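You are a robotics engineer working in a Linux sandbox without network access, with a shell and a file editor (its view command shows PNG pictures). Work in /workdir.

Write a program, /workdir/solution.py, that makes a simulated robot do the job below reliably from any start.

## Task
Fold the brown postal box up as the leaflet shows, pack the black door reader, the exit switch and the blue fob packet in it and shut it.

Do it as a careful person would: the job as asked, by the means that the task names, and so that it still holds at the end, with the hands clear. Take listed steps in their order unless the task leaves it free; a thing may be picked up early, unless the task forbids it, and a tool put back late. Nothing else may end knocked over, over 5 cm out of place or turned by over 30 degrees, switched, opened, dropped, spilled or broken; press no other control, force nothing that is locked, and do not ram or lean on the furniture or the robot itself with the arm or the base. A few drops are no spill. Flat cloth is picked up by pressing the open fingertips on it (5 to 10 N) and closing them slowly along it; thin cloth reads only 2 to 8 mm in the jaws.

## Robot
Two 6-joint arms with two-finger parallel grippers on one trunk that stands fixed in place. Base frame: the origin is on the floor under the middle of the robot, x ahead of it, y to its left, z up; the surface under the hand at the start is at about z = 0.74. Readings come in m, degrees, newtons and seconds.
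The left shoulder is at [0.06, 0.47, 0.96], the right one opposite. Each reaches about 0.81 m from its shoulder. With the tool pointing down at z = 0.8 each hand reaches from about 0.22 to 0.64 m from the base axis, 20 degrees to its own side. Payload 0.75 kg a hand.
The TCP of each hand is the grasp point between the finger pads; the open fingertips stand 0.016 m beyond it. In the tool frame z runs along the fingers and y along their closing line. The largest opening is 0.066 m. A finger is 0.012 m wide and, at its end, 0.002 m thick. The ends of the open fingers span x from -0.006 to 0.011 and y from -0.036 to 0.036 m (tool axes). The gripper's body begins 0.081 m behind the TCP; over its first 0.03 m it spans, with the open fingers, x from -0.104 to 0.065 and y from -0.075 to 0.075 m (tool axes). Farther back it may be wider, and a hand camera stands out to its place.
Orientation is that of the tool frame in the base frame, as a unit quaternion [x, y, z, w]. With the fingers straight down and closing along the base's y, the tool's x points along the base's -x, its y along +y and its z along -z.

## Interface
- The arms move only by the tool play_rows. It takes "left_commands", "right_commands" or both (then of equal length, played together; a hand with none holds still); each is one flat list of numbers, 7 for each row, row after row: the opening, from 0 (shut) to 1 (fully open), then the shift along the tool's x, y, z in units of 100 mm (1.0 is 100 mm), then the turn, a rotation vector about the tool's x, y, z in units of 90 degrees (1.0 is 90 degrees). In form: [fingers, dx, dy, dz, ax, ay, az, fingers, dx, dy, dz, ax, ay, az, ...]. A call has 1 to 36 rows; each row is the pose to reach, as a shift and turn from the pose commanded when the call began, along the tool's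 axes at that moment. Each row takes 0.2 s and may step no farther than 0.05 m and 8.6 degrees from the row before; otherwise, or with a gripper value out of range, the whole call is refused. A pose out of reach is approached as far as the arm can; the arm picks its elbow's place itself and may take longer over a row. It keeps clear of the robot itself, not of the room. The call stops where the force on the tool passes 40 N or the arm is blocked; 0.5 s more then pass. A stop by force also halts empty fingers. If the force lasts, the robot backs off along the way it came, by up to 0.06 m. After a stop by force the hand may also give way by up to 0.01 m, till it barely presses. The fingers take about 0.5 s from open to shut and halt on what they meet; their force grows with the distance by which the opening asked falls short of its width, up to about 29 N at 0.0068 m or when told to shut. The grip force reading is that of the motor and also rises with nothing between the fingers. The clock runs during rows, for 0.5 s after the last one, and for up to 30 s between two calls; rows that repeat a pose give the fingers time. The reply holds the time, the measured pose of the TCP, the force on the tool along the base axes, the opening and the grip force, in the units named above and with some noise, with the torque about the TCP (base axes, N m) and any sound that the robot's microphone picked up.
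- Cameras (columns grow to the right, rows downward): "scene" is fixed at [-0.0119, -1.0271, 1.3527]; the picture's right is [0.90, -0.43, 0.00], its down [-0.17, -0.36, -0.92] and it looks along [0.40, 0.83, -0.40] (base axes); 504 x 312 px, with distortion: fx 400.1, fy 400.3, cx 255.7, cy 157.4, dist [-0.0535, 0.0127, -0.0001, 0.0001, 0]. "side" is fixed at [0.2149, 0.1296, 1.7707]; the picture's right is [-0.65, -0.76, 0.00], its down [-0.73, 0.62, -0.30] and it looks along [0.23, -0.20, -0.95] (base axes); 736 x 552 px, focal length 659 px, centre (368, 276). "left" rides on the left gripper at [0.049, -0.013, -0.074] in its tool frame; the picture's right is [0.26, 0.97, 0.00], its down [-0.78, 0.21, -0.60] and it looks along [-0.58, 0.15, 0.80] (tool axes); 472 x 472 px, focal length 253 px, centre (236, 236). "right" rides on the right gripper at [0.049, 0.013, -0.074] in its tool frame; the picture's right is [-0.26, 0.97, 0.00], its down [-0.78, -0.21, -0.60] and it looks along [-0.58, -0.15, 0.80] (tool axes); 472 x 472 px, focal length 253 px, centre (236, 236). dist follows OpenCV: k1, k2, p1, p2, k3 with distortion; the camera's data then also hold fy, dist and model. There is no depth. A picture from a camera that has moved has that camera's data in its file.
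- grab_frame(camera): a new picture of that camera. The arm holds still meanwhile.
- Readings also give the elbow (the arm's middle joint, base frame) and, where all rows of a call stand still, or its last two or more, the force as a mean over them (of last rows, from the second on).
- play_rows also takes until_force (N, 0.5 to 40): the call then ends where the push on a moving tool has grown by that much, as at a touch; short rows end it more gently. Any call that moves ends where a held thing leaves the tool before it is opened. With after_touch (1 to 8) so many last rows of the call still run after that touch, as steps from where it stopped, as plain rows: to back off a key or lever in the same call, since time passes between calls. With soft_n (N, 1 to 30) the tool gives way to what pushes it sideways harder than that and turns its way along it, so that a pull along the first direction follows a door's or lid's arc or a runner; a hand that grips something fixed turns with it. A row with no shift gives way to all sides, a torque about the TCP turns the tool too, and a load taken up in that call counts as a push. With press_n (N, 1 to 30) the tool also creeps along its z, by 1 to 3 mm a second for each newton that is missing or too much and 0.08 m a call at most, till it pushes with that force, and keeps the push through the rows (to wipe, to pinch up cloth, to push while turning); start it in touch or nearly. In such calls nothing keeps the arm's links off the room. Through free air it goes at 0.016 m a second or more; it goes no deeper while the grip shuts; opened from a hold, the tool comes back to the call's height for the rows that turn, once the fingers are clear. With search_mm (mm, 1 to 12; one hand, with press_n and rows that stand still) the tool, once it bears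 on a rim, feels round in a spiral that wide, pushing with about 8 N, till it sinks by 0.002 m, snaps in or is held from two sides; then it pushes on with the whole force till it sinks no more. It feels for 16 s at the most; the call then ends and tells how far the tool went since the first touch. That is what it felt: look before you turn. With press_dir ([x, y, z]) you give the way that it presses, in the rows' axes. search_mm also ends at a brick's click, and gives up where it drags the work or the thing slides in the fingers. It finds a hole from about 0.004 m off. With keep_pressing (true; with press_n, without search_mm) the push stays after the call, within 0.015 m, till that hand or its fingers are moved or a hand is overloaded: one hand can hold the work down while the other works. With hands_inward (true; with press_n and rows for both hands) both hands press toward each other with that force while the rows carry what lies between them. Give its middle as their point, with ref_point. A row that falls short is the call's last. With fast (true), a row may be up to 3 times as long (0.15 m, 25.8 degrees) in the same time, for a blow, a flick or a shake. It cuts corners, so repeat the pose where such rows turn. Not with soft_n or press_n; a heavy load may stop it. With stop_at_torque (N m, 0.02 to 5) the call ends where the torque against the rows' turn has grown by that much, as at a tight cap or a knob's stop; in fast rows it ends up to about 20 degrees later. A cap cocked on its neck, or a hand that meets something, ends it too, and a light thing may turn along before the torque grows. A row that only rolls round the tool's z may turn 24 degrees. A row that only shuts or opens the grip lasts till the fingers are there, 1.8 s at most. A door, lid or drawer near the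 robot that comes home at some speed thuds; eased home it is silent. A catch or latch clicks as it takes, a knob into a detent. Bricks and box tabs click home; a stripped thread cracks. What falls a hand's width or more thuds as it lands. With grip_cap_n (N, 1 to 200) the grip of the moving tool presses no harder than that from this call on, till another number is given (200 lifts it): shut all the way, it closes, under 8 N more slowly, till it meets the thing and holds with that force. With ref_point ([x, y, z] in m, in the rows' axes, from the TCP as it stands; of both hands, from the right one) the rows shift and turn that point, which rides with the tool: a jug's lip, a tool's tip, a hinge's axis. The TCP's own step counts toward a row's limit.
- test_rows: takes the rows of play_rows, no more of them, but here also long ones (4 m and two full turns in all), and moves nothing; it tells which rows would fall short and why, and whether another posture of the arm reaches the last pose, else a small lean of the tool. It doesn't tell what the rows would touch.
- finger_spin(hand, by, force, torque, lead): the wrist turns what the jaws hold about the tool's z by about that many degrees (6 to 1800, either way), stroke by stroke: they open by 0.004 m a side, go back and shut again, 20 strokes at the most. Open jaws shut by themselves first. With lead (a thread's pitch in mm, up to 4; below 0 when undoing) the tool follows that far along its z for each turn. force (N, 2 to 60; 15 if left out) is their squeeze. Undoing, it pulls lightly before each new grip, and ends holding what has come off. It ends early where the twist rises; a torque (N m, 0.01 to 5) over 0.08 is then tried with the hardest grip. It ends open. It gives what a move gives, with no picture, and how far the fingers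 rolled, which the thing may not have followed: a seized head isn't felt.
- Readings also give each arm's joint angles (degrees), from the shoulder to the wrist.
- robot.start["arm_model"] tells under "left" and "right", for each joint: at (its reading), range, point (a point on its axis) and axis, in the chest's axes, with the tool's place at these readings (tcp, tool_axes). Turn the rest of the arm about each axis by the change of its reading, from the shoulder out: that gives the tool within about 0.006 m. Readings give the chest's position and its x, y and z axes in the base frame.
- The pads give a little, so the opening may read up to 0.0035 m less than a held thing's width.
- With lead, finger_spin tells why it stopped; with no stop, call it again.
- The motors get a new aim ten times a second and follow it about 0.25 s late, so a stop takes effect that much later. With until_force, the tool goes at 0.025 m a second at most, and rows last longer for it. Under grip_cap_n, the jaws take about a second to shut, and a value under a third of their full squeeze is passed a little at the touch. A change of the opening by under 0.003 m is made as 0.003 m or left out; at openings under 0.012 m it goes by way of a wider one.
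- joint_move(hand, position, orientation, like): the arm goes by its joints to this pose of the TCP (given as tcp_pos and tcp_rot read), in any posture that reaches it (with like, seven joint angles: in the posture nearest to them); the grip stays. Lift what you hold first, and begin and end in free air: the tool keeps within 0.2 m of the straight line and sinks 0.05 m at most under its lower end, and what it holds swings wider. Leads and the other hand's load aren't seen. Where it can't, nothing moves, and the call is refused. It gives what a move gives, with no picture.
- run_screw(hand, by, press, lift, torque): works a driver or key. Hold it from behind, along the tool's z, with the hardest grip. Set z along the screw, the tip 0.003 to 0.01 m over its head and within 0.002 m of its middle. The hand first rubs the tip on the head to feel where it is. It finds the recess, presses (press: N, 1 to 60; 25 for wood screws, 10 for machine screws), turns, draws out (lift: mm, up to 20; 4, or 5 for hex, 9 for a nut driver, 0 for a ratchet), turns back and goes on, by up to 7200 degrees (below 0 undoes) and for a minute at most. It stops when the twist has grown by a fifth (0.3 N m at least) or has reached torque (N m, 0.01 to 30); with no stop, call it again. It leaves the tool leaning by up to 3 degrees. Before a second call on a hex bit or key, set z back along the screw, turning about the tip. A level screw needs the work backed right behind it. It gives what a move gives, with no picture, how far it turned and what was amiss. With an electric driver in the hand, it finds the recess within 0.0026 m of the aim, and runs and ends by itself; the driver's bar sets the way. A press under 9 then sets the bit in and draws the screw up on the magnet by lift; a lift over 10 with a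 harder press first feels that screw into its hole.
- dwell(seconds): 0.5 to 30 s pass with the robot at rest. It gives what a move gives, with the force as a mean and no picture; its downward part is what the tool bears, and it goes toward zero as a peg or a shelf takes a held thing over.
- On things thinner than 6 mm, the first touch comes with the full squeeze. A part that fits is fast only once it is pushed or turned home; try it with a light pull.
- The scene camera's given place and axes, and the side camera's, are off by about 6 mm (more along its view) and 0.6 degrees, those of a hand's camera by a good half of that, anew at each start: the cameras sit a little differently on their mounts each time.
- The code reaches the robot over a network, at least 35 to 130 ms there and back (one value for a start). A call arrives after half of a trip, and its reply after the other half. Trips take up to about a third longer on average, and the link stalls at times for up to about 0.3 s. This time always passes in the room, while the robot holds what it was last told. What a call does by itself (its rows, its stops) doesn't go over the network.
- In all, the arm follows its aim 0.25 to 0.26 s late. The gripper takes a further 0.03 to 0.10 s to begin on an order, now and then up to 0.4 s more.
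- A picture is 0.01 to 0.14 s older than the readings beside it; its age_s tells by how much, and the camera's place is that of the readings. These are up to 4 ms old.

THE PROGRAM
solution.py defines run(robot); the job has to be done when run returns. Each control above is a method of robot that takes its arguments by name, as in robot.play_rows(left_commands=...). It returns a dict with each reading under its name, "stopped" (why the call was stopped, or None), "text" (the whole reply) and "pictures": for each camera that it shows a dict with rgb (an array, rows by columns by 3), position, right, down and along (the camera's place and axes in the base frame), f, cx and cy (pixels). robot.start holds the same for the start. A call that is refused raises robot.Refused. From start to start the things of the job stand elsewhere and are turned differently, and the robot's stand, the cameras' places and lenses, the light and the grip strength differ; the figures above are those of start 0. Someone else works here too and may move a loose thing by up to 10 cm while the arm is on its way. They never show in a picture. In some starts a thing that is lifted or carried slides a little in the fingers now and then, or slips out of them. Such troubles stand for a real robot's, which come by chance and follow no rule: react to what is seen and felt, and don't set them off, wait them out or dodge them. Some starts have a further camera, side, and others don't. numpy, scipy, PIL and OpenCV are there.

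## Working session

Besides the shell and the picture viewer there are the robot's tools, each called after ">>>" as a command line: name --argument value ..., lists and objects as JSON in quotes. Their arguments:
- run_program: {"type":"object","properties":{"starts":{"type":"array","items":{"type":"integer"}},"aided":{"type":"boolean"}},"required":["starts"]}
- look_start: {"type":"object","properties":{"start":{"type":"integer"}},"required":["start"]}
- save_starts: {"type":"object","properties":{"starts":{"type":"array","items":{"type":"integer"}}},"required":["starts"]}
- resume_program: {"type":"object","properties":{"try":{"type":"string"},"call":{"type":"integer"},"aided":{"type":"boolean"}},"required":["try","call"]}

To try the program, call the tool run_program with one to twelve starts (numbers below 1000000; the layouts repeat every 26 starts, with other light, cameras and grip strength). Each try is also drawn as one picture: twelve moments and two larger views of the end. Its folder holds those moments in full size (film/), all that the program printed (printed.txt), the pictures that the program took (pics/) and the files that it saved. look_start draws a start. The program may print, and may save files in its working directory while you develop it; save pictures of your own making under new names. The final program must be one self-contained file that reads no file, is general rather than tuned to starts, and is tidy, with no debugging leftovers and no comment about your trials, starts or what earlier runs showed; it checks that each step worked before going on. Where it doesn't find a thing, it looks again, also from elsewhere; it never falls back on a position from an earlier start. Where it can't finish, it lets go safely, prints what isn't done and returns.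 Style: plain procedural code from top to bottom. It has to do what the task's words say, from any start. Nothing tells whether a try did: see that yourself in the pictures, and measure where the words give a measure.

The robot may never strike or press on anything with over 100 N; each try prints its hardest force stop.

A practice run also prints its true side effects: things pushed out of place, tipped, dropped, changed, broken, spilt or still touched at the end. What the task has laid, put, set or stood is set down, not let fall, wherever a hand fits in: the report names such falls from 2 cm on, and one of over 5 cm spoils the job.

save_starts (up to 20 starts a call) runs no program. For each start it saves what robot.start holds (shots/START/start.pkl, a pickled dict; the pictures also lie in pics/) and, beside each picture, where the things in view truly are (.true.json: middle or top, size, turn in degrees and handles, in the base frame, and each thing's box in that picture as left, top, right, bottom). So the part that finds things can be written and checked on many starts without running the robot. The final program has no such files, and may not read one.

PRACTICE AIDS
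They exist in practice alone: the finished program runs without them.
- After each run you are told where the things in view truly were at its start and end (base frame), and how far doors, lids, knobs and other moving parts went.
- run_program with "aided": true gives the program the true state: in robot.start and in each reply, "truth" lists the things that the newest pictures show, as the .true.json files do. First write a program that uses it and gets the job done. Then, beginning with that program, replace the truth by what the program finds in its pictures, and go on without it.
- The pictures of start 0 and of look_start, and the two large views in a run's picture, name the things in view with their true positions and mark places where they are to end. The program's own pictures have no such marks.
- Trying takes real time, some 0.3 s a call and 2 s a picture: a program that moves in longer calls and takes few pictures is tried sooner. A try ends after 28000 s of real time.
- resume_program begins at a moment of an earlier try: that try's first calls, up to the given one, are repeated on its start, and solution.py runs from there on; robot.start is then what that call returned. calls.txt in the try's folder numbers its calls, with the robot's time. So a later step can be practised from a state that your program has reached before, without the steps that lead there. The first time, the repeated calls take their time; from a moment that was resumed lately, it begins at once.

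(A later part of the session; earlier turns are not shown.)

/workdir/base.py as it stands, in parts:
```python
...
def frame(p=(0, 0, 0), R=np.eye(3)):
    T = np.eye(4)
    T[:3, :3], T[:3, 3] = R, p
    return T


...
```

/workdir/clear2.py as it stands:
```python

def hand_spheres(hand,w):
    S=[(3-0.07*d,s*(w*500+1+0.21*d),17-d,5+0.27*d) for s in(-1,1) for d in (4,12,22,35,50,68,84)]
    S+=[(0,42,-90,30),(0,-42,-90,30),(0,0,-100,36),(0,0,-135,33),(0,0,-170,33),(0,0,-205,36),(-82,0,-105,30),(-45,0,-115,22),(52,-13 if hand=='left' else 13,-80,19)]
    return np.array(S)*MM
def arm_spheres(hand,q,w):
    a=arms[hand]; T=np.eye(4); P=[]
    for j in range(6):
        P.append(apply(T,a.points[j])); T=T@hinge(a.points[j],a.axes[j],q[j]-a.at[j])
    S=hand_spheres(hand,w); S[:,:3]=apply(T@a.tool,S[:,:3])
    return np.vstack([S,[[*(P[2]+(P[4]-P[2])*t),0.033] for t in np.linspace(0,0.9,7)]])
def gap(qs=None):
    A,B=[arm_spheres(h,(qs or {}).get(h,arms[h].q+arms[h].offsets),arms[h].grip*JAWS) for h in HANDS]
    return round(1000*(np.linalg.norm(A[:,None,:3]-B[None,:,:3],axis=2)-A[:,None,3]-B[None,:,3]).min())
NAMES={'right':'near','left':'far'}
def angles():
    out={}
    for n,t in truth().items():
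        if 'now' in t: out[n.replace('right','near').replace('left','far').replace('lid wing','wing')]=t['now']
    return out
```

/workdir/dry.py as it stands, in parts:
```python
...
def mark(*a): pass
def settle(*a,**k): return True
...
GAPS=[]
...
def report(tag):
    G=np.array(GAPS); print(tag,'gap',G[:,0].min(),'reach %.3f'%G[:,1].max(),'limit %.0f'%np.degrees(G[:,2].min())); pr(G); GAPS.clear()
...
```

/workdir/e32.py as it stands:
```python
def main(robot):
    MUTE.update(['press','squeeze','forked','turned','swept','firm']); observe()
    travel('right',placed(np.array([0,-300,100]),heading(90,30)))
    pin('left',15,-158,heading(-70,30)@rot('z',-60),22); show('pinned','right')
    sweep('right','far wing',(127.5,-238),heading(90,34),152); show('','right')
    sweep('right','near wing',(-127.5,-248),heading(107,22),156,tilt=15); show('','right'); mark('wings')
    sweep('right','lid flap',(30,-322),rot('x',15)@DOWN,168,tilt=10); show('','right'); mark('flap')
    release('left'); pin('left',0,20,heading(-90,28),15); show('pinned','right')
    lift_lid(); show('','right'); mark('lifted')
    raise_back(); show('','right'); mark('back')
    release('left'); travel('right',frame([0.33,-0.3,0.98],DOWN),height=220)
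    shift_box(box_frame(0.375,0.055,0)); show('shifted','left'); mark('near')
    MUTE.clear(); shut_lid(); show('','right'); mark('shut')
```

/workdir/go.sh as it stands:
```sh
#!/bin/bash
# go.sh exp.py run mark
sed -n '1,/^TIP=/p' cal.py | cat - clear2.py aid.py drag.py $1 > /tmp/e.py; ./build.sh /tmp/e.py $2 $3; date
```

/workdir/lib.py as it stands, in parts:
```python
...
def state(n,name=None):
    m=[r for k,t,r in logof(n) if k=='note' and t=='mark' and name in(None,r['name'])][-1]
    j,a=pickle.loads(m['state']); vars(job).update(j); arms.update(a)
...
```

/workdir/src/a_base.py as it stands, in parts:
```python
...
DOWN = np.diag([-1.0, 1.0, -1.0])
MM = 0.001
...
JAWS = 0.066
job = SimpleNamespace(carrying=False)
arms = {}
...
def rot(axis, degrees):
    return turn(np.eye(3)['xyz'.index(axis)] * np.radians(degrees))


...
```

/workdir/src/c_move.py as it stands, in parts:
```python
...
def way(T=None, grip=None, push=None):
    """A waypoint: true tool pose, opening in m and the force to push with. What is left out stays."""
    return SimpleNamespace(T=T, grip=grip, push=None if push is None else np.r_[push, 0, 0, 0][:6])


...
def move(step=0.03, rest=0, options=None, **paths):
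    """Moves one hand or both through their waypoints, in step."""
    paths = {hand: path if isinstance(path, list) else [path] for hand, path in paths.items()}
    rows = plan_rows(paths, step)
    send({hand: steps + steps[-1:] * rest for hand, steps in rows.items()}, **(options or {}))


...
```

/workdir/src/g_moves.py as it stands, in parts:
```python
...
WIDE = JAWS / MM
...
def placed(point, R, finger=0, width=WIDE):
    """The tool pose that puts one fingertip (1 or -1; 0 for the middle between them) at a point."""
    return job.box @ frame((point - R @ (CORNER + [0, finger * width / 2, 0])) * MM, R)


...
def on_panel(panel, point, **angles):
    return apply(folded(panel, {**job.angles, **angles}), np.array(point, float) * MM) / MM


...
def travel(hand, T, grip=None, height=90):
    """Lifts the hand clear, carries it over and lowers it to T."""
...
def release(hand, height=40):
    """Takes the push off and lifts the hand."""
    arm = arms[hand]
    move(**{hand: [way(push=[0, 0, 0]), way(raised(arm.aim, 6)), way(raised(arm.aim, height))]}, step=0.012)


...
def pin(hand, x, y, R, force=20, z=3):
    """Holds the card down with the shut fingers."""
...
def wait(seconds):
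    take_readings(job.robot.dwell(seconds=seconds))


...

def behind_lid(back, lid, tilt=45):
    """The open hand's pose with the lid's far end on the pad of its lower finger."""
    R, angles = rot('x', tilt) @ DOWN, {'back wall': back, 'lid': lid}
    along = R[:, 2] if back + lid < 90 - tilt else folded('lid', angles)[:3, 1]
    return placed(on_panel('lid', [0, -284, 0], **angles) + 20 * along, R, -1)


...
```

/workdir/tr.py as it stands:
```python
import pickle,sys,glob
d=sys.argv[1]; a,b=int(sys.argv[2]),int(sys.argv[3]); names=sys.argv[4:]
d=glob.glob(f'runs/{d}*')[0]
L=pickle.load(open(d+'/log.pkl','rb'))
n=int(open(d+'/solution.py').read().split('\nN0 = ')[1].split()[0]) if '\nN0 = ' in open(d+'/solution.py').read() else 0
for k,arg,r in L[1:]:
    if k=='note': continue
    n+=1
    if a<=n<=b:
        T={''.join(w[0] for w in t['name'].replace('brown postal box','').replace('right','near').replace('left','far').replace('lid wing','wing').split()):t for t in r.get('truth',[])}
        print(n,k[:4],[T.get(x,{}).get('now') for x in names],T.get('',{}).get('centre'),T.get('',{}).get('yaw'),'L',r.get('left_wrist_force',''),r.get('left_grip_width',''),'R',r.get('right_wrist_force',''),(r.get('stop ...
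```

>>> resume_program --try "045_start0" --call 265 --aided true

```text
start 0: the program ran to its end; ended at 756 s after 101 calls; force stops 0; side effects: kitbox flap is still touched; kitbox does not stay where it was left; picture: runs/048_start0/film.png
truly, at the start (base frame, m): brown postal box middle [0.5, 0.2, 0.741], turned -180.0 degrees; black door reader middle [0.563, -0.262, 0.757], turned -89.0 degrees; brown postal box inside top [0.5, 0.198, 0.743], turned -180.0 degrees; exit switch middle [0.478, -0.264, 0.757], turned -89.0 degrees; blue fob packet middle [0.395, -0.266, 0.756], turned -89.0 degrees; brown postal box right back ear middle [0.385, 0.094, 0.741], turned to 0.0 degrees (shut 90.0, open 0.0); brown postal box right side middle [0.384, 0.2, 0.741], turned to 0.0 degrees (shut 90.0, open 0.0); brown postal box right lid wing middle [0.395, -0.01, 0.741], turned to 0.0 degrees (shut 90.0, open 0.0); brown postal box right front ear middle [0.384, 0.307, 0.741], turned to -0.0 degrees (shut 90.0, open 0.0); brown postal box back wall middle [0.5, 0.094, 0.741], turned to -0.0 degrees (shut 90.0, open 0.0); order board middle [0.473, -0.264, 0.744], turned -89.0 degrees; brown postal box lid middle [0.5, -0.007, 0.741], turned to 0.0 degrees (shut 90.0, open 0.0); brown postal box front wall middle [0.5, 0.305, 0.741], turned to -0.0 degrees (shut 90.0, open 0.0); brown postal box lid flap middle [0.5, -0.103, 0.741], turned to 0.0 degrees (shut 90.0, open 0.0); brown postal box wall top middle [0.5, 0.333, 0.741], turned to -0.0 degrees (shut 90.0, open 0.0); brown postal box inner wall middle [0.5, 0.36, 0.741], turned to 0.0 degrees (shut 90.0, open 0.0)
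truly, at the end (base frame, m): brown postal box middle [0.359, 0.376, 0.751], turned -176.0 degrees; black door reader middle [0.563, -0.262, 0.757], turned -89.0 degrees; brown postal box inside top [0.359, 0.375, 0.752], turned -176.0 degrees; exit switch middle [0.478, -0.264, 0.757], turned -89.0 degrees; blue fob packet middle [0.395, -0.266, 0.756], turned -89.0 degrees; brown postal box lid flap middle [0.377, 0.131, 0.855], turned to 94.1 degrees (shut 90.0, open 0.0); brown postal box lid middle [0.373, 0.186, 0.801], turned to 4.0 degrees (shut 90.0, open 0.0); brown postal box right lid wing middle [0.286, 0.186, 0.818], turned to 90.9 degrees (shut 90.0, open 0.0); brown postal box back wall middle [0.367, 0.274, 0.752], turned to 32.4 degrees (shut 90.0, open 0.0); brown postal box right back ear middle [0.3, 0.289, 0.766], turned to 84.4 degrees (shut 90.0, open 0.0); brown postal box left lid wing middle [0.458, 0.199, 0.818], turned to 94.6 degrees (shut 90.0, open 0.0); brown postal box left back ear middle [0.43, 0.299, 0.765], turned to 84.9 degrees (shut 90.0, open 0.0); brown postal box right side middle [0.268, 0.367, 0.775], turned to 89.4 degrees (shut 90.0, open 0.0); brown postal box left side middle [0.45, 0.381, 0.775], turned to 89.8 degrees (shut 90.0, open 0.0); brown postal box wall top middle [0.353, 0.449, 0.807], turned to 90.0 degrees (shut 90.0, open 0.0); brown postal box inner wall middle [0.353, 0.448, 0.783], turned to 89.2 degrees (shut 90.0, open 0.0)
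truly, parts that move: brown postal box right back ear turns from 90 (shut) to 0 (open) degrees: 0 at the start, 0 to 90 on the way, 84.4 at the end; brown postal box right side turns from 90 (shut) to 0 (open) degrees: 0 at the start, 0 to 90 on the way, 89.4 at the end; brown postal box right lid wing turns from 90 (shut) to 0 (open) degrees: 0 at the start, 0 to 161.2 on the way, 90.9 at the end; brown postal box right front ear turns from 90 (shut) to 0 (open) degrees: -0 at the start, -0 to 89.6 on the way, 89.6 at the end; brown postal box back wall turns from 90 (shut) to 0 (open) degrees: -0 at the start, -0 to 90.5 on the way, 32.4 at the end; brown postal box lid turns from 90 (shut) to 0 (open) degrees: 0 at the start, -0.7 to 21.4 on the way, 4 at the end; brown postal box front wall turns from 90 (shut) to 0 (open) degrees: -0 at the start, -0 to 90.5 on the way, 89.4 at the end; brown postal box lid flap turns from 90 (shut) to 0 (open) degrees: 0 at the start, 0 to 172 on the way, 94.1 at the end
```

```bash
cd /workdir; cat $(ls -d runs/* | tail -1)/out.txt | tail -n +9
```

```text
[315] MARK flap
[320] pinned [392.8 181.8  -0.4] ns=90 fs=90 nfe=90 ffe=90 nbe=83 fbe=84 fw=89 wt=91 iw=88 lf=103 nw=96 fw=95 t 643.7 gap 180
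[324] wing held -81.5 -209.2 14.0 | -83.9 -209.2 14.0 | F -2 -1 9 g 9.8 [-0.0, 0.0, 91.4, 103.3] 1 0 1    
[325] lifted -83.4 -155.2 95.4 | -85.8 -155.2 95.4 | F -3 -7 1 g 9.3 [42.0, 7.2, 91.1, 103.3] 1 0 1    
[329]  [393.6 182.    0.2] ns=89 fs=90 nfe=90 ffe=90 nbe=85 fbe=85 fw=89 wt=91 iw=88 bw=15 lf=103 nw=91 fw=95 t 665.7 gap 85
[329] MARK lifted
[331] under -0.4 -272.8 32.9 | -0.8 -226.1 79.5 | F -2 -1 2 g 0.0 [None, -0.7, 90.9, 94.7, 103.3, 84.9] 0 0 1    
[332] upright 1.5 -58.1 179.2 | 1.5 -11.1 225.6 | F -4 -6 -1 g 0.1 [89.6, 10.4, None, 94.7, 103.3, 89.6] 0 0 1    
[336]  [393.6 182.2   0.4] ns=89 fs=90 nfe=90 ffe=90 nbe=86 fbe=86 fw=89 wt=91 iw=88 bw=42 lf=84 nw=91 fw=95 t 690.1 gap 188
[336] MARK back
[344] shifted [374.9  52.6   0.4] ns=89 fs=90 nfe=90 ffe=90 nbe=85 fbe=86 fw=89 wt=90 iw=89 bw=40 lf=84 nw=91 fw=95 t 708.1 gap 306
[344] MARK near
[348] under 0.6 -235.5 109.7 | 0.4 -188.6 156.2 | F -3 -1 1 g 0.1 [39.8, -0.5, 90.9, 94.6, 84.1, 85.3] 1 0 1    
[349] upright 2.4 -31.4 173.8 | 2.2 15.7 220.1 | F -3 -4 0 g 0.0 [90.5, 21.4, 90.9, 94.6, 84.3, 90.0] 1 0 2    
[351] MARK over
[352] lid 35 0.5 -6.6 160.5 | 0.3 40.4 206.8 | F -2 -3 0 g 0.1 [43.6, 6.7, 90.9, 94.6, 93.2, 85.8] -12 198 1    
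[353] lid 45 0.6 11.1 145.5 | 0.3 58.1 191.8 | F -2 -4 -1 g 0.0 [37.8, 5.8, 90.9, 94.6, 93.4, 85.0] -13 232 1    
[354] lid 55 1.2 25.0 127.2 | 0.9 72.1 173.4 | F -3 -4 1 g 0.1 [35.3, 5.5, 90.9, 94.6, 94.5, 84.9] -15 262 7    
[355] lid 65 0.2 37.0 107.1 | 0.3 83.8 153.6 | F -3 -4 1 g 0.0 [34.8, 5.4, 90.9, 94.6, 94.9, 84.8] -16 288 16    
[356] lid 70 0.7 42.0 96.6 | 0.9 88.9 143.1 | F -2 -3 1 g 0.0 [34.5, 5.3, 90.9, 94.6, 94.9, 84.7] -16 298 19    
[357] lid 75 0.5 45.1 84.6 | 0.8 92.1 130.9 | F -3 -4 0 g 0.1 [34.2, 5.2, 90.9, 94.6, 94.9, 84.6] -15 307 23    
[358] lid 80 -0.0 48.8 73.8 | 0.2 95.7 120.2 | F -3 -3 1 g 0.0 [34.0, 5.1, 90.9, 94.6, 94.9, 84.6] -15 314 27    
[359] lid 85 0.9 49.8 61.5 | 1.1 96.7 107.8 | F -2 -4 2 g 0.1 [34.0, 5.1, 90.9, 94.6, 94.9, 84.5] -15 318 32    
[360] lid 90 0.5 51.5 49.6 | 0.7 98.4 96.0 | F -2 -4 1 g 0.1 [33.9, 5.1, 90.9, 94.6, 94.9, 84.5] -13 319 39    
[361] press 5 -1.6 48.8 38.0 | -1.6 96.4 83.8 | F 0 -1 0 g 0.1 [33.9, 5.1, 90.9, 94.6, 94.9, 84.4] -12 318 42    
[362] press 10 -5.0 43.9 23.8 | -4.6 92.5 68.5 | F 0 0 2 g 0.1 [34.0, 5.1, 90.9, 94.6, 94.9, 84.4] -12 315 47    
[363] press 18 -11.5 35.0 0.4 | -10.7 85.4 43.0 | F 2 0 2 g 0.0 [34.0, 5.1, 90.9, 94.6, 94.9, 84.4] -12 315 47    
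[365] off -1.6 52.6 75.1 | -2.1 99.8 121.2 | F 1 2 -2 g 0.0 [32.5, 4.0, 90.9, 94.6, 94.1, 84.4] -13 326 11    
[366]  [360.4 377.8   4.2] ns=89 fs=90 nfe=90 ffe=90 nbe=84 fbe=85 fw=89 wt=90 iw=89 bw=32 l=4 lf=94 nw=91 fw=95 t 755.6 gap 67
[366] MARK shut
```

```bash
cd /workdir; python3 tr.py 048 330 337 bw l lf
```

```text
330 play [None, -0.7, 103.3] [0.392, 0.181, 0.741] -180.0 L [0.3, 0.1, 15.0] 0.0 R [0.2, 0.1, 0.8] 
331 play [None, -0.7, 103.3] [0.392, 0.181, 0.741] -180.0 L [1.2, 0.4, 14.1] 0.0 R [-2.0, -1.3, 1.5] 
332 play [89.6, 10.4, 103.3] [0.392, 0.181, 0.741] -180.0 L [0.7, -0.6, 14.6] 0.0 R [-3.7, -6.1, -1.1] 
333 dwel [90.4, 9.8, 103.3] [0.392, 0.181, 0.741] -180.0 L [0.5, -0.5, 14.9] 0.0 R [-2.7, -3.7, 0.5] 
334 play [None, 0.3, 103.3] [0.392, 0.181, 0.741] -180.0 L [1.0, -0.1, 13.8] 0.0 R [0.1, -0.4, 0.8] 
335 play [42.4, -0.2, 83.7] [0.392, 0.181, 0.741] -180.0 L [0.4, -0.1, 14.2] 0.0 R [2.5, 1.4, -1.1] 
336 grab [42.4, -0.2, 83.9] [0.392, 0.181, 0.741] -180.0 L   R  
337 play [42.0, -0.2, 84.0] [0.391, 0.181, 0.741] -180.0 L [-0.5, 0.6, -2.0] 0.0 R [2.3, 2.8, -1.1] 
```

```bash
cd /workdir; python3 - <<'E'
s=open('src/g_moves.py').read()
s=s[:s.index("def behind_lid(")]
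s+='''def behind_lid(back, lid, width, x=0):
    """The hand's pose with the lid's far end lying on one finger."""
    R, angles = rot('x', 45) @ DOWN, {'back wall': back, 'lid': lid}
    along = rot('x', min(-back - lid, -45 if width else -68))[:, 1]
    return placed(on_panel('lid', [x, -284, 0 if width else -2], **angles) + 20 * along, R, -1, width)


LID = ('back wall', 'lid', 'near wing', 'far wing', 'lid flap', 'near back ear')


def get_behind_lid(width, x=0):
    T = frame(job.box[:3, :3] @ [0, -0.01, -0.006]) @ behind_lid(job.angles['back wall'], job.angles['lid'], width, x)
    travel('right', T @ frame([0, 0, -0.035]), width * MM, height=210)
    move(right=way(T), step=0.012)


def raise_back():
    get_behind_lid(WIDE)
    rp('under', 'right', *LID)
    path = [(back, 0) for back in np.linspace(job.angles['back wall'], 88, 12)] + [(90, 6), (90, 12)]
    move(right=[way(behind_lid(*angles, WIDE)) for angles in path], step=0.012)
    rp('upright', 'right', *LID)
    wait(6)
    move(right=[way(behind_lid(back, 0, WIDE)) for back in np.linspace(90, 48, 6)], step=0.02)
    move(right=way(arms['right'].aim @ frame([0, 0, -0.06])))


def shut_lid():
    pin('left', -55, 79.5, rot('x', -40) @ DOWN, 13, 51)
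    rp('pin', 'left', *LID)
    get_behind_lid(0, 15)
    rp('under', 'right', *LID)
    path = [(back, 0) for back in np.linspace(job.angles['back wall'], 90, 8)] + [(90, lid) for lid in range(6, 25, 6)]
    move(right=[way(behind_lid(*angles, 0, 15)) for angles in path], step=0.012)
    rp('upright', 'right', *LID)
    for lid in (35, 45, 55, 65, 70, 75, 80, 85, 90):
        move(right=way(behind_lid(90, lid, 0, 15)), step=0.008, rest=1)
        rp('lid %d' % lid, 'right', *LID)
    for force in (5, 10, 18):
        move(right=way(push=-force * Z), rest=2)
        rp('press %d' % force, 'right', *LID)
    wait(8)
    mark('pressed')
    release('right', 30)
    rp('off', 'right', *LID)
    release('left', 30)
    wait(3)
    rp('off', 'right', *LID)
'''
open('src/g_moves.py','w').write(s)
E
cat > /tmp/t2.py <<'E'
exec(open('lib.py').read()); state(48,'near'); exec(open('dry.py').read())
job.reply={'stopped':None}
def rp(tag,h,*a):
    if GAPS: G=np.array(GAPS); print('j5',np.abs(G[:,8]).min().round(),end=' '); report(tag)
    if tag=='pin': print(np.degrees(arms['left'].q))
shut_lid()
E
python3 /tmp/t2.py;  ./go.sh e32.py runs/045_start0 bent
```

```text
j5 31.0 pin gap 307.0 reach 0.470 limit 39
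[ 36.84  23.59 124.55  81.67  31.51 -33.76]
j5 47.0 under gap 324.0 reach 0.388 limit 49
j5 43.0 upright gap 127.0 reach 0.492 limit 39
j5 42.0 lid 35 gap 106.0 reach 0.505 limit 35
j5 41.0 lid 45 gap 90.0 reach 0.516 limit 31
j5 40.0 lid 55 gap 80.0 reach 0.525 limit 28
j5 39.0 lid 65 gap 69.0 reach 0.532 limit 24
j5 38.0 lid 70 gap 66.0 reach 0.535 limit 22
j5 38.0 lid 75 gap 63.0 reach 0.538 limit 20
j5 37.0 lid 80 gap 62.0 reach 0.540 limit 19
j5 36.0 lid 85 gap 62.0 reach 0.541 limit 17
j5 35.0 lid 90 gap 62.0 reach 0.542 limit 16
j5 35.0 press 5 gap 62.0 reach 0.542 limit 16
j5 35.0 press 10 gap 62.0 reach 0.542 limit 16
j5 35.0 press 18 gap 62.0 reach 0.542 limit 16
j5 35.0 off gap 60.0 reach 0.542 limit 16
j5 32.0 off gap 60.0 reach 0.334 limit 46
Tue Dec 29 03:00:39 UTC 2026resume call 265
```

>>> resume_program --try "045_start0" --call 265 --aided true

```text
start 0: the program ran to its end; ended at 759 s after 104 calls; force stops 0; side effects: kitbox lid is still touched; picture: runs/049_start0/film.png
truly, at the start (base frame, m): brown postal box middle [0.5, 0.2, 0.741], turned -180.0 degrees; black door reader middle [0.563, -0.262, 0.757], turned -89.0 degrees; brown postal box inside top [0.5, 0.198, 0.743], turned -180.0 degrees; exit switch middle [0.478, -0.264, 0.757], turned -89.0 degrees; blue fob packet middle [0.395, -0.266, 0.756], turned -89.0 degrees; brown postal box right back ear middle [0.385, 0.094, 0.741], turned to 0.0 degrees (shut 90.0, open 0.0); brown postal box right side middle [0.384, 0.2, 0.741], turned to 0.0 degrees (shut 90.0, open 0.0); brown postal box right lid wing middle [0.395, -0.01, 0.741], turned to 0.0 degrees (shut 90.0, open 0.0); brown postal box right front ear middle [0.384, 0.307, 0.741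], turned to -0.0 degrees (shut 90.0, open 0.0); brown postal box back wall middle [0.5, 0.094, 0.741], turned to -0.0 degrees (shut 90.0, open 0.0); order board middle [0.473, -0.264, 0.744], turned -89.0 degrees; brown postal box lid middle [0.5, -0.007, 0.741], turned to 0.0 degrees (shut 90.0, open 0.0); brown postal box front wall middle [0.5, 0.305, 0.741], turned to -0.0 degrees (shut 90.0, open 0.0); brown postal box lid flap middle [0.5, -0.103, 0.741], turned to 0.0 degrees (shut 90.0, open 0.0); brown postal box wall top middle [0.5, 0.333, 0.741], turned to -0.0 degrees (shut 90.0, open 0.0); brown postal box inner wall middle [0.5, 0.36, 0.741], turned to 0.0 degrees (shut 90.0, open 0.0)
truly, at the end (base frame, m): brown postal box middle [0.376, 0.051, 0.742], turned -179.0 degrees; black door reader middle [0.563, -0.262, 0.757], turned -89.0 degrees; brown postal box inside top [0.376, 0.05, 0.743], turned -179.0 degrees; exit switch middle [0.478, -0.264, 0.757], turned -89.0 degrees; blue fob packet middle [0.395, -0.266, 0.756], turned -89.0 degrees; brown postal box lid flap middle [0.375, 0.116, 0.803], turned to 103.1 degrees (shut 90.0, open 0.0); brown postal box wall top middle [0.375, 0.13, 0.79], turned to 89.7 degrees (shut 90.0, open 0.0); brown postal box lid middle [0.376, 0.041, 0.806], turned to 81.1 degrees (shut 90.0, open 0.0); brown postal box inner wall middle [0.375, 0.126, 0.766], turned to 89.5 degrees (shut 90.0, open 0.0); brown postal box front wall middle [0.375, 0.133, 0.766], turned to 89.4 degrees (shut 90.0, open 0.0); brown postal box left lid wing middle [0.461, 0.049, 0.789], turned to 95.9 degrees (shut 90.0, open 0.0); brown postal box left side middle [0.467, 0.052, 0.766], turned to 89.8 degrees (shut 90.0,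 open 0.0); brown postal box right lid wing middle [0.289, 0.047, 0.789], turned to 91.0 degrees (shut 90.0, open 0.0); brown postal box right side middle [0.284, 0.05, 0.766], turned to 89.5 degrees (shut 90.0, open 0.0); brown postal box back wall middle [0.377, -0.032, 0.766], turned to 86.2 degrees (shut 90.0, open 0.0); brown postal box left back ear middle [0.441, -0.027, 0.766], turned to 89.3 degrees (shut 90.0, open 0.0)
truly, parts that move: brown postal box right back ear turns from 90 (shut) to 0 (open) degrees: 0 at the start, 0 to 90 on the way, 85.3 at the end; brown postal box right side turns from 90 (shut) to 0 (open) degrees: 0 at the start, 0 to 90 on the way, 89.5 at the end; brown postal box right lid wing turns from 90 (shut) to 0 (open) degrees: 0 at the start, 0 to 159.9 on the way, 91 at the end; brown postal box right front ear turns from 90 (shut) to 0 (open) degrees: -0 at the start, -0 to 89.6 on the way, 89.6 at the end; brown postal box back wall turns from 90 (shut) to 0 (open) degrees: -0 at the start, -0 to 90.6 on the way, 86.2 at the end; brown postal box lid turns from 90 (shut) to 0 (open) degrees: 0 at the start, -0.7 to 92.4 on the way, 81.1 at the end; brown postal box front wall turns from 90 (shut) to 0 (open) degrees: -0 at the start, -0 to 90.4 on the way, 89.4 at the end; brown postal box lid flap turns from 90 (shut) to 0 (open) degrees: 0 at the start, 0 to 172 on the way, 103.1 at the end
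```

```bash
cd /workdir; cat $(ls -d runs/* | tail -1)/out.txt | tail -n +14
```

```text
[330] MARK lifted
[332] under 0.1 -271.8 33.7 | 0.1 -225.3 80.6 | F -3 -2 1 g 0.1 [None, -0.7, 91.1, 95.9, 103.4, 84.9] 0 0 1    
[333] upright 0.6 -56.9 178.1 | 0.7 -10.0 224.5 | F -4 -6 -1 g 0.1 [90.5, 10.0, None, 95.9, 103.4, 90.0] 0 0 1    
[337]  [392.2 181.8   0.9] ns=89 fs=90 nfe=90 ffe=90 nbe=86 fbe=86 fw=89 wt=91 iw=88 bw=42 lf=103 nw=91 fw=96 t 690.9 gap 175
[337] MARK back
[346] shifted [375.9  52.8   0.4] ns=89 fs=90 nfe=90 ffe=90 nbe=85 fbe=86 fw=89 wt=90 iw=90 bw=40 lf=103 nw=91 fw=96 t 710.0 gap 310
[346] MARK near
[349] pin -54.2 79.8 51.0 | -54.2 79.8 51.0 | F -2 3 15 g 22.7 [40.3, -0.2, 91.1, None, 103.4, 85.3] 1 -1 1    
[351] under 16.9 -239.7 107.0 | 16.9 -239.7 107.0 | F -2 -1 1 g 20.6 [None, -0.2, 91.1, 95.9, 103.4, 85.3] 1 -1 1    
[352] upright 17.7 -32.8 173.9 | 17.7 -32.8 173.9 | F -2 -4 0 g 21.0 [90.5, 20.8, 91.1, 95.9, 103.4, None] 1 -1 2    
[353] lid 35 18.9 -10.4 161.8 | 18.9 -10.4 161.8 | F -1 -4 0 g 20.6 [90.5, 31.9, 91.1, 95.9, 103.4, None] 1 -1 2    
[354] lid 45 18.9 8.7 146.8 | 18.9 8.7 146.8 | F -2 -4 1 g 21.1 [90.5, 42.4, 91.1, 95.9, 103.4, None] 1 -1 2    
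[355] lid 55 18.3 24.2 130.2 | 18.3 24.2 130.2 | F -2 -4 1 g 20.6 [90.5, 52.2, 91.1, 95.9, 103.4, None] 1 -1 2    
[356] lid 65 18.1 37.0 110.0 | 18.1 37.0 110.0 | F -2 -4 2 g 21.4 [90.5, 62.6, 91.1, 95.9, 103.4, None] 1 -1 1    
[357] lid 70 17.7 41.1 100.1 | 17.7 41.1 100.1 | F -3 -4 3 g 20.6 [90.5, 67.2, 91.1, 95.9, 103.4, None] 1 -1 1    
[358] lid 75 17.6 45.7 88.6 | 17.6 45.7 88.6 | F -3 -4 2 g 20.6 [90.5, 72.6, 91.1, 95.9, 103.3, None] 1 -1 2    
[359] lid 80 17.2 48.6 77.6 | 17.2 48.6 77.6 | F -2 -4 3 g 21.1 [90.5, 77.5, 91.1, 95.9, 103.2, None] 1 -1 1    
[360] lid 85 16.9 50.7 65.9 | 16.9 50.7 65.9 | F -2 -3 2 g 20.4 [90.5, 82.7, 91.1, 95.9, 103.2, None] 1 -1 1    
[361] lid 90 16.6 51.9 54.3 | 16.6 51.9 54.3 | F -2 -3 2 g 20.2 [90.5, 87.6, 91.1, 95.9, 103.1, None] 1 -1 1    
[362] press 5 13.7 50.8 43.3 | 13.7 50.8 43.3 | F -1 -2 3 g 20.3 [90.5, 92.4, 91.1, 95.9, 103.1, None] 1 -1 1    
[363] press 10 13.9 51.0 43.0 | 13.9 51.0 43.0 | F -2 -4 11 g 20.7 [90.5, 92.4, 91.1, 95.9, 103.2, None] 1 -1 1    
[364] press 18 14.1 50.8 42.2 | 14.1 50.8 42.2 | F -2 -5 21 g 21.8 [90.6, 92.4, 91.1, 95.9, 103.5, None] 1 -1 1    
[365] MARK pressed
[366] off 14.2 54.1 79.7 | 14.2 54.1 79.7 | F 2 2 -2 g 20.7 [86.3, 81.6, 91.0, 95.9, 103.1, None] 2 -1 1    
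[368] off 14.0 54.5 81.2 | 14.0 54.5 81.2 | F 1 1 -2 g 20.7 [86.2, 81.1, 91.0, 95.9, 103.1, None] 2 -1 2    
[369]  [377.3  52.4   0.7] ns=90 fs=90 nfe=90 ffe=90 nbe=85 fbe=89 fw=89 wt=90 iw=90 bw=86 l=81 lf=103 nw=91 fw=96 t 758.7 gap 61
[369] MARK shut
```

```bash
cd /workdir
python3 - <<'E'
s=open('src/g_moves.py').read()
s=s.replace("for lid in (35, 45, 55, 65, 70, 75, 80, 85, 90):","for lid in (45, 65, 74, 78, 82, 86, 90):").replace("for force in (5, 10, 18):","for force in (5, 12, 25):").replace("release('right', 30)\n    rp('off'","release('right', 150)\n    rp('off'")
open('src/g_moves.py','w').write(s)
E
sed -i "s/rot('x',15)@DOWN,168,tilt=10/rot('x',15)@DOWN,151,tilt=10/" e32.py; ./go.sh e32.py runs/045_start0 bent
```

```text
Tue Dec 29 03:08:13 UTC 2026resume call 265
```

>>> resume_program --try "045_start0" --call 265 --aided true

```text
start 0: the program ran to its end; ended at 754 s after 97 calls; force stops 1, the hardest at 43 N; side effects: none; picture: runs/050_start0/film.png
truly, at the start (base frame, m): brown postal box middle [0.5, 0.2, 0.741], turned -180.0 degrees; black door reader middle [0.563, -0.262, 0.757], turned -89.0 degrees; brown postal box inside top [0.5, 0.198, 0.743], turned -180.0 degrees; exit switch middle [0.478, -0.264, 0.757], turned -89.0 degrees; blue fob packet middle [0.395, -0.266, 0.756], turned -89.0 degrees; brown postal box right back ear middle [0.385, 0.094, 0.741], turned to 0.0 degrees (shut 90.0, open 0.0); brown postal box right side middle [0.384, 0.2, 0.741], turned to 0.0 degrees (shut 90.0, open 0.0); brown postal box right lid wing middle [0.395, -0.01, 0.741], turned to 0.0 degrees (shut 90.0, open 0.0); brown postal box right front ear middle [0.384, 0.307, 0.741], turned to -0.0 degrees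 (shut 90.0, open 0.0); brown postal box back wall middle [0.5, 0.094, 0.741], turned to -0.0 degrees (shut 90.0, open 0.0); order board middle [0.473, -0.264, 0.744], turned -89.0 degrees; brown postal box lid middle [0.5, -0.007, 0.741], turned to 0.0 degrees (shut 90.0, open 0.0); brown postal box front wall middle [0.5, 0.305, 0.741], turned to -0.0 degrees (shut 90.0, open 0.0); brown postal box lid flap middle [0.5, -0.103, 0.741], turned to 0.0 degrees (shut 90.0, open 0.0); brown postal box wall top middle [0.5, 0.333, 0.741], turned to -0.0 degrees (shut 90.0, open 0.0); brown postal box inner wall middle [0.5, 0.36, 0.741], turned to 0.0 degrees (shut 90.0, open 0.0)
truly, at the end (base frame, m): brown postal box middle [0.375, 0.058, 0.741], turned -179.0 degrees; black door reader middle [0.563, -0.262, 0.757], turned -89.0 degrees; brown postal box inside top [0.375, 0.057, 0.743], turned -179.0 degrees; exit switch middle [0.478, -0.264, 0.757], turned -89.0 degrees; blue fob packet middle [0.395, -0.266, 0.756], turned -89.0 degrees; brown postal box wall top middle [0.373, 0.137, 0.789], turned to 94.7 degrees (shut 90.0, open 0.0); brown postal box front wall middle [0.373, 0.14, 0.766], turned to 89.4 degrees (shut 90.0, open 0.0); brown postal box inner wall middle [0.373, 0.133, 0.765], turned to 84.4 degrees (shut 90.0, open 0.0); brown postal box right side middle [0.283, 0.056, 0.766], turned to 89.8 degrees (shut 90.0, open 0.0); brown postal box lid flap middle [0.377, -0.035, 0.929], turned to 93.7 degrees (shut 90.0, open 0.0); brown postal box left side middle [0.466, 0.061, 0.766], turned to 89.8 degrees (shut 90.0, open 0.0); brown postal box right back ear middle [0.312, -0.023, 0.766], turned to 86.6 degrees (shut 90.0, open 0.0); brown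 postal box right lid wing middle [0.29, -0.039, 0.857], turned to 91.0 degrees (shut 90.0, open 0.0); brown postal box back wall middle [0.377, -0.039, 0.759], turned to 48.1 degrees (shut 90.0, open 0.0); brown postal box lid middle [0.377, -0.055, 0.854], turned to 42.2 degrees (shut 90.0, open 0.0); brown postal box left lid wing middle [0.463, -0.034, 0.857], turned to 94.3 degrees (shut 90.0, open 0.0)
truly, parts that move: brown postal box right back ear turns from 90 (shut) to 0 (open) degrees: 0 at the start, 0 to 90 on the way, 86.6 at the end; brown postal box right side turns from 90 (shut) to 0 (open) degrees: 0 at the start, 0 to 90 on the way, 89.8 at the end; brown postal box right lid wing turns from 90 (shut) to 0 (open) degrees: 0 at the start, 0 to 160.1 on the way, 91 at the end; brown postal box right front ear turns from 90 (shut) to 0 (open) degrees: -0 at the start, -0 to 89.6 on the way, 89.6 at the end; brown postal box back wall turns from 90 (shut) to 0 (open) degrees: -0 at the start, -0 to 90.7 on the way, 48.1 at the end; brown postal box lid turns from 90 (shut) to 0 (open) degrees: 0 at the start, -0.8 to 74.4 on the way, 42.2 at the end; brown postal box front wall turns from 90 (shut) to 0 (open) degrees: -0 at the start, -0 to 90.6 on the way, 89.4 at the end; brown postal box lid flap turns from 90 (shut) to 0 (open) degrees: 0 at the start, 0 to 161.5 on the way, 93.7 at the end
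```

```bash
cd /workdir; cat $(ls -d runs/* | tail -1)/out.txt | tail -n +17
```

```text
[333]  [392.2 181.2   0.7] ns=89 fs=90 nfe=90 ffe=90 nbe=86 fbe=86 fw=89 wt=91 iw=88 bw=42 lf=94 nw=91 fw=94 t 687.0 gap 176
[333] MARK back
[340] shifted [373.7  53.8  -0.1] ns=89 fs=90 nfe=90 ffe=90 nbe=85 fbe=86 fw=89 wt=90 iw=89 bw=40 lf=94 nw=91 fw=94 t 704.4 gap 309
[340] MARK near
[343] pin -52.7 78.8 51.3 | -52.7 78.8 51.3 | F -1 2 14 g 22.7 [39.8, -0.6, 91.0, None, 93.6, 85.3] 0 0 1    
[345] under 15.8 -240.8 105.0 | 15.8 -240.8 105.0 | F -2 -2 1 g 20.5 [None, -0.6, 91.0, 94.4, 93.6, 85.3] 0 0 1    
[346] upright 15.7 -32.1 173.8 | 15.7 -32.1 173.8 | F -2 -4 0 g 20.8 [90.5, 20.5, 91.0, 94.4, 93.6, None] 0 0 3    
[347] lid 45 16.2 8.1 147.3 | 16.2 8.1 147.3 | F -2 -4 0 g 20.6 [90.5, 41.4, 91.0, 94.4, 93.6, None] 0 0 3    
[348] lid 65 16.3 36.9 109.9 | 16.3 36.9 109.9 | F -2 -4 1 g 20.8 [90.5, 62.4, 91.0, 94.4, 93.6, None] 0 0 2    
[349] lid 74 16.2 45.2 90.8 | 16.2 45.2 90.8 | F -3 -4 1 g 21.1 [90.5, 71.5, 91.0, 94.4, 93.6, None] 0 0 2    
[350] lid 78 16.7 48.4 85.1 | 16.7 48.4 85.1 | F -3 -6 3 g 20.6 [90.5, 74.2, 91.0, 94.4, 93.7, None] 0 0 2    
[351] lid 82 17.2 52.4 86.0 | 17.2 52.4 86.0 | F -6 -9 10 g 20.8 [90.6, 74.1, 91.0, 94.4, 95.2, None] 1 0 4    
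[352] lid 86 18.8 58.1 87.0 | 18.8 58.1 87.0 | F -5 -10 16 g 21.0 [90.6, 74.1, 91.0, 94.4, 95.3, None] 3 1 8    
[353] lid 90 19.7 62.0 87.8 | 19.7 62.0 87.8 | F -7 -12 20 g 20.5 [90.7, 74.2, 91.0, 94.4, 95.3, None] 4 2 11    
[354] press 5 20.2 62.7 88.2 | 20.2 62.7 88.2 | F -5 -11 24 g 20.9 [90.7, 74.1, 91.0, 94.4, 95.3, None] 4 2 12    
[355] press 12 20.7 62.6 88.0 | 20.7 62.6 88.0 | F -6 -12 33 g 20.0 [90.7, 74.1, 91.0, 94.4, 95.1, None] 5 2 12    
[357] press 25 20.3 63.9 89.1 | 20.3 63.9 89.1 | F 0 2 1 g 20.4 [90.7, 74.2, 91.0, 94.4, 94.3, None] 5 2 12  stopped in row 4 (right hand): the force on the tool passed its limit at 43 N (the reading  
[358] MARK pressed
[359] off 18.5 63.5 246.8 | 18.5 63.5 246.8 | F 0 1 -1 g 20.9 [51.8, 44.1, 91.0, 94.3, 93.7, 87.0] 4 2 8    
[361] off 19.0 63.3 250.5 | 19.0 63.3 250.5 | F 2 2 -1 g 20.0 [48.1, 42.2, 91.0, 94.3, 93.7, 86.6] 3 5 1    
[362]  [376.3  59.6   1.5] ns=90 fs=90 nfe=90 ffe=90 nbe=87 fbe=86 fw=89 wt=95 iw=84 bw=48 l=42 lf=94 nw=91 fw=94 t 753.9 gap 71
[362] MARK shut
```

```bash
cd /workdir; python3 - <<'E'
s=open('src/g_moves.py').read()
s=s[:s.index("def behind_lid(")]+'''def behind_lid(back, lid, width, x=0, inset=20):
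    """The hand's pose with one finger on the lid's outer face, this far from its front edge."""
    R, angles = rot('x', 45) @ DOWN, {'back wall': back, 'lid': lid}
    along = rot('x', min(-back - lid, -45 if width else -68))[:, 1]
    return placed(on_panel('lid', [x, -284, 0 if width else -2], **angles) + inset * along, R, -1, width)
'''+s[s.index("\n\nLID = "):s.index("def shut_lid():")]+'''def shut_lid():
    pin('left', -55, 79.5, rot('x', -40) @ DOWN, 13, 51)
    get_behind_lid(0, 35)
    path = [behind_lid(back, 0, 0, 35) for back in np.linspace(job.angles['back wall'], 90, 8)]
    path += [behind_lid(90, lid, 0, 35, 20 + lid) for lid in np.linspace(6, 57, 9)]
    move(right=[way(T) for T in path], step=0.012)
    rp('over', 'right', *LID)
    release('left', 8)

    def tuck(y, z, tilt=11, push=(0, 0)):
        return way(placed(np.array([-30, y, z]), rot('x', -tilt) @ DOWN, 1), JAWS, job.box[:3, :3] @ np.r_[0, push])

    move(left=[way(placed(np.array([-50, 125, 80]), rot('x', -35) @ DOWN, 1, 0)),
               way(placed(np.array([-40, 125, 135]), rot('x', -20) @ DOWN, 1, 0)), tuck(100, 135)])
    rp('above', 'left', *LID)
    move(left=tuck(98, 88, push=(0, -2)), step=0.008)
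    rp('taken', 'left', *LID)
    stop = placed(np.array([20, -86, 38]), rot('x', 45) @ DOWN, 0, 0)
    move(right=[way(arms['right'].aim @ frame([0, 0, -0.02])), way(stop @ frame([0, 0, -0.05])), way(stop @ frame([0, 0, -0.008]))])
    settle('right', within=2 * MM, tries=2)
    move(right=way(stop), step=0.004)
    rp('stop', 'right', *LID)
    mark('stop')
    for y, z, push in ((88, 80, (-3, -3)), (76, 73, (-6, -4)), (66, 67, (-7, -5)), (67, 60, (-7, -4)), (68, 54, (-7, -4))):
        move(left=tuck(y, z, push=push), right=way(push=job.box[:3, :3] @ Y * -0.6 * push[0]), step=0.004)
        rp('tuck', 'left', *LID)
        rp('    ', 'right')
    move(left=tuck(88, 55, push=(0, -3)), right=way(push=[0, 0, 0]), step=0.004)
    rp('let go', 'left', *LID)
    for z in (60, 52):
        move(left=tuck(92, z, 0, (0, -4)), step=0.004)
        rp('down', 'left', *LID)
    move(left=tuck(92, 52, 0, (0, -10)), step=0.004)
    wait(8)
    rp('pressed', 'left', *LID)
    move(right=way(stop @ frame([0, 0, -0.06])))
    release('left', 60)
    for _ in range(3):
        wait(5)
        rp('off', 'left', *LID)
'''
open('src/g_moves.py','w').write(s)
E
cat > /tmp/t2.py <<'E'
exec(open('lib.py').read()); state(50,'near'); exec(open('dry.py').read())
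job.reply={'stopped':None}
def rp(tag,h,*a):
    if GAPS: G=np.array(GAPS); print('j5',np.abs(G[:,8]).min().round(),end=' '); report(tag)
shut_lid()
E
python3 /tmp/t2.py | grep -v '^j5 .. *$' | head -12; sed -i "s/rot('x',15)@DOWN,151,tilt=10/rot('x',15)@DOWN,122,tilt=10/" e32.py;  ./go.sh e32.py runs/045_start0 bent
```

```text
j5 32.0 over gap 125.0 reach 0.502 limit 28
j5 32.0 above gap 63.0 reach 0.445 limit 46
j5 49.0 taken gap 57.0 reach 0.443 limit 46
j5 35.0 stop gap 69.0 reach 0.493 limit 29
j5 35.0 tuck gap 106.0 reach 0.446 limit 29
j5 35.0 tuck gap 93.0 reach 0.447 limit 29
j5 35.0 tuck gap 83.0 reach 0.454 limit 29
j5 35.0 tuck gap 83.0 reach 0.453 limit 29
j5 35.0 tuck gap 83.0 reach 0.451 limit 29
j5 35.0 let go gap 86.0 reach 0.448 limit 29
j5 47.0 down gap 89.0 reach 0.465 limit 38
j5 56.0 down gap 89.0 reach 0.464 limit 37
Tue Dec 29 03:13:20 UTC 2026resume call 265
```

>>> resume_program --try "045_start0" --call 265 --aided true

```text
start 0: the program ran to its end; ended at 729 s after 87 calls; force stops 0; side effects: kitbox back is still touched; kitbox lid is still touched; kitbox flap is still touched; picture: runs/051_start0/film.png
truly, at the start (base frame, m): brown postal box middle [0.5, 0.2, 0.741], turned -180.0 degrees; black door reader middle [0.563, -0.262, 0.757], turned -89.0 degrees; brown postal box inside top [0.5, 0.198, 0.743], turned -180.0 degrees; exit switch middle [0.478, -0.264, 0.757], turned -89.0 degrees; blue fob packet middle [0.395, -0.266, 0.756], turned -89.0 degrees; brown postal box right back ear middle [0.385, 0.094, 0.741], turned to 0.0 degrees (shut 90.0, open 0.0); brown postal box right side middle [0.384, 0.2, 0.741], turned to 0.0 degrees (shut 90.0, open 0.0); brown postal box right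 lid wing middle [0.395, -0.01, 0.741], turned to 0.0 degrees (shut 90.0, open 0.0); brown postal box right front ear middle [0.384, 0.307, 0.741], turned to -0.0 degrees (shut 90.0, open 0.0); brown postal box back wall middle [0.5, 0.094, 0.741], turned to -0.0 degrees (shut 90.0, open 0.0); order board middle [0.473, -0.264, 0.744], turned -89.0 degrees; brown postal box lid middle [0.5, -0.007, 0.741], turned to 0.0 degrees (shut 90.0, open 0.0); brown postal box front wall middle [0.5, 0.305, 0.741], turned to -0.0 degrees (shut 90.0, open 0.0); brown postal box lid flap middle [0.5, -0.103, 0.741], turned to 0.0 degrees (shut 90.0, open 0.0); brown postal box wall top middle [0.5, 0.333, 0.741], turned to -0.0 degrees (shut 90.0, open 0.0); brown postal box inner wall middle [0.5, 0.36, 0.741], turned to 0.0 degrees (shut 90.0, open 0.0)
truly, at the end (base frame, m): brown postal box middle [0.373, 0.052, 0.741], turned -180.0 degrees; black door reader middle [0.563, -0.262, 0.757], turned -89.0 degrees; brown postal box inside top [0.373, 0.05, 0.743], turned -180.0 degrees; exit switch middle [0.478, -0.264, 0.757], turned -89.0 degrees; blue fob packet middle [0.395, -0.266, 0.756], turned -89.0 degrees; brown postal box lid flap middle [0.372, 0.124, 0.83], turned to 77.2 degrees (shut 90.0, open 0.0); brown postal box back wall middle [0.374, -0.029, 0.766], turned to 90.5 degrees (shut 90.0, open 0.0); brown postal box left back ear middle [0.438, -0.026, 0.766], turned to 90.0 degrees (shut 90.0, open 0.0); brown postal box wall top middle [0.372, 0.13, 0.79], turned to 90.1 degrees (shut 90.0, open 0.0); brown postal box lid middle [0.373, 0.042, 0.818], turned to 67.6 degrees (shut 90.0, open 0.0); brown postal box inner wall middle [0.372, 0.127, 0.766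], turned to 89.1 degrees (shut 90.0, open 0.0); brown postal box front wall middle [0.372, 0.134, 0.766], turned to 89.4 degrees (shut 90.0, open 0.0); brown postal box right lid wing middle [0.286, 0.051, 0.802], turned to 91.0 degrees (shut 90.0, open 0.0); brown postal box right back ear middle [0.309, -0.027, 0.766], turned to 90.0 degrees (shut 90.0, open 0.0); brown postal box right side middle [0.281, 0.051, 0.766], turned to 89.3 degrees (shut 90.0, open 0.0); brown postal box left lid wing middle [0.458, 0.052, 0.802], turned to 95.8 degrees (shut 90.0, open 0.0)
truly, parts that move: brown postal box right back ear turns from 90 (shut) to 0 (open) degrees: 0 at the start, 0 to 90 on the way, 90 at the end; brown postal box right side turns from 90 (shut) to 0 (open) degrees: 0 at the start, 0 to 90 on the way, 89.3 at the end; brown postal box right lid wing turns from 90 (shut) to 0 (open) degrees: 0 at the start, 0 to 160.4 on the way, 91 at the end; brown postal box right front ear turns from 90 (shut) to 0 (open) degrees: -0 at the start, -0 to 89.6 on the way, 89.6 at the end; brown postal box back wall turns from 90 (shut) to 0 (open) degrees: -0 at the start, -0 to 90.5 on the way, 90.5 at the end; brown postal box lid turns from 90 (shut) to 0 (open) degrees: 0 at the start, -0.8 to 67.6 on the way, 67.6 at the end; brown postal box front wall turns from 90 (shut) to 0 (open) degrees: -0 at the start, -0 to 89.6 on the way, 89.4 at the end; brown postal box lid flap turns from 90 (shut) to 0 (open) degrees: 0 at the start, 0 to 129 on the way, 77.2 at the end
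EXC
```

```bash
cd /workdir; cat $(ls -d runs/* | tail -1)/out.txt | tail -n +17
```

```text
[331]  [392.8 180.8   0.4] ns=89 fs=90 nfe=90 ffe=90 nbe=86 fbe=86 fw=89 wt=91 iw=88 bw=42 lf=76 nw=91 fw=96 t 683.9 gap 178
[331] MARK back
[339] shifted [374.3  52.4   0. ] ns=89 fs=90 nfe=90 ffe=90 nbe=85 fbe=86 fw=89 wt=90 iw=89 bw=40 lf=76 nw=91 fw=96 t 701.1 gap 309
[339] MARK near
[344] over 35.3 -18.1 98.8 | 35.3 -18.1 98.8 | F 0 -1 3 g 20.9 [90.5, 52.3, 91.0, 95.8, 75.6, None] 0 0 1    
[346] above -33.3 34.2 145.7 | -32.6 98.9 133.0 | F -2 3 0 g 0.0 [90.5, 52.9, 91.0, 95.8, 75.6, 90.0] 0 0 1    
[347] taken -31.4 31.9 99.3 | -31.2 96.6 86.6 | F 0 0 2 g 0.0 [90.5, 66.1, 91.0, 95.8, 75.6, None] 0 0 1    
[351] stop 19.4 -85.7 37.7 | 19.4 -85.7 37.7 | F -2 -2 2 g 20.9 [90.5, 66.7, 91.0, 95.8, 75.6, 90.0] 0 0 1    
[351] MARK stop
[352] tuck -35.6 18.9 90.3 | -35.1 83.7 77.7 | F -2 4 2 g 0.0 [90.5, 67.6, 91.0, 95.8, 77.2, 90.0] 0 1 1    
[352] Traceback (most recent call last):
  File "solution.py", line 876, in run
    main(L)
    ~~~~^^^
  File "solution.py", line 975, in main
    MUTE.clear(); shut_lid(); show('','right'); mark('shut')
                  ~~~~~~~~^^
  File "solution.py", line 831, in shut_lid
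    rp('    ', 'right')
    ~~^^^^^^^^^^^^^^^^^
  File "solution.py", line 943, in rp
    if tag.split()[0] in MUTE and not job.reply['stopped']: return
       ~~~~~~~~~~~^^^
IndexError: list index out of range
```

```bash
cd /workdir; sed -i "s/rp('    ', 'right')/rp('back', 'right')/" src/g_moves.py;  ./go.sh e32.py runs/045_start0 bent
```

```text
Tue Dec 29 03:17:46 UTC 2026resume call 265
```

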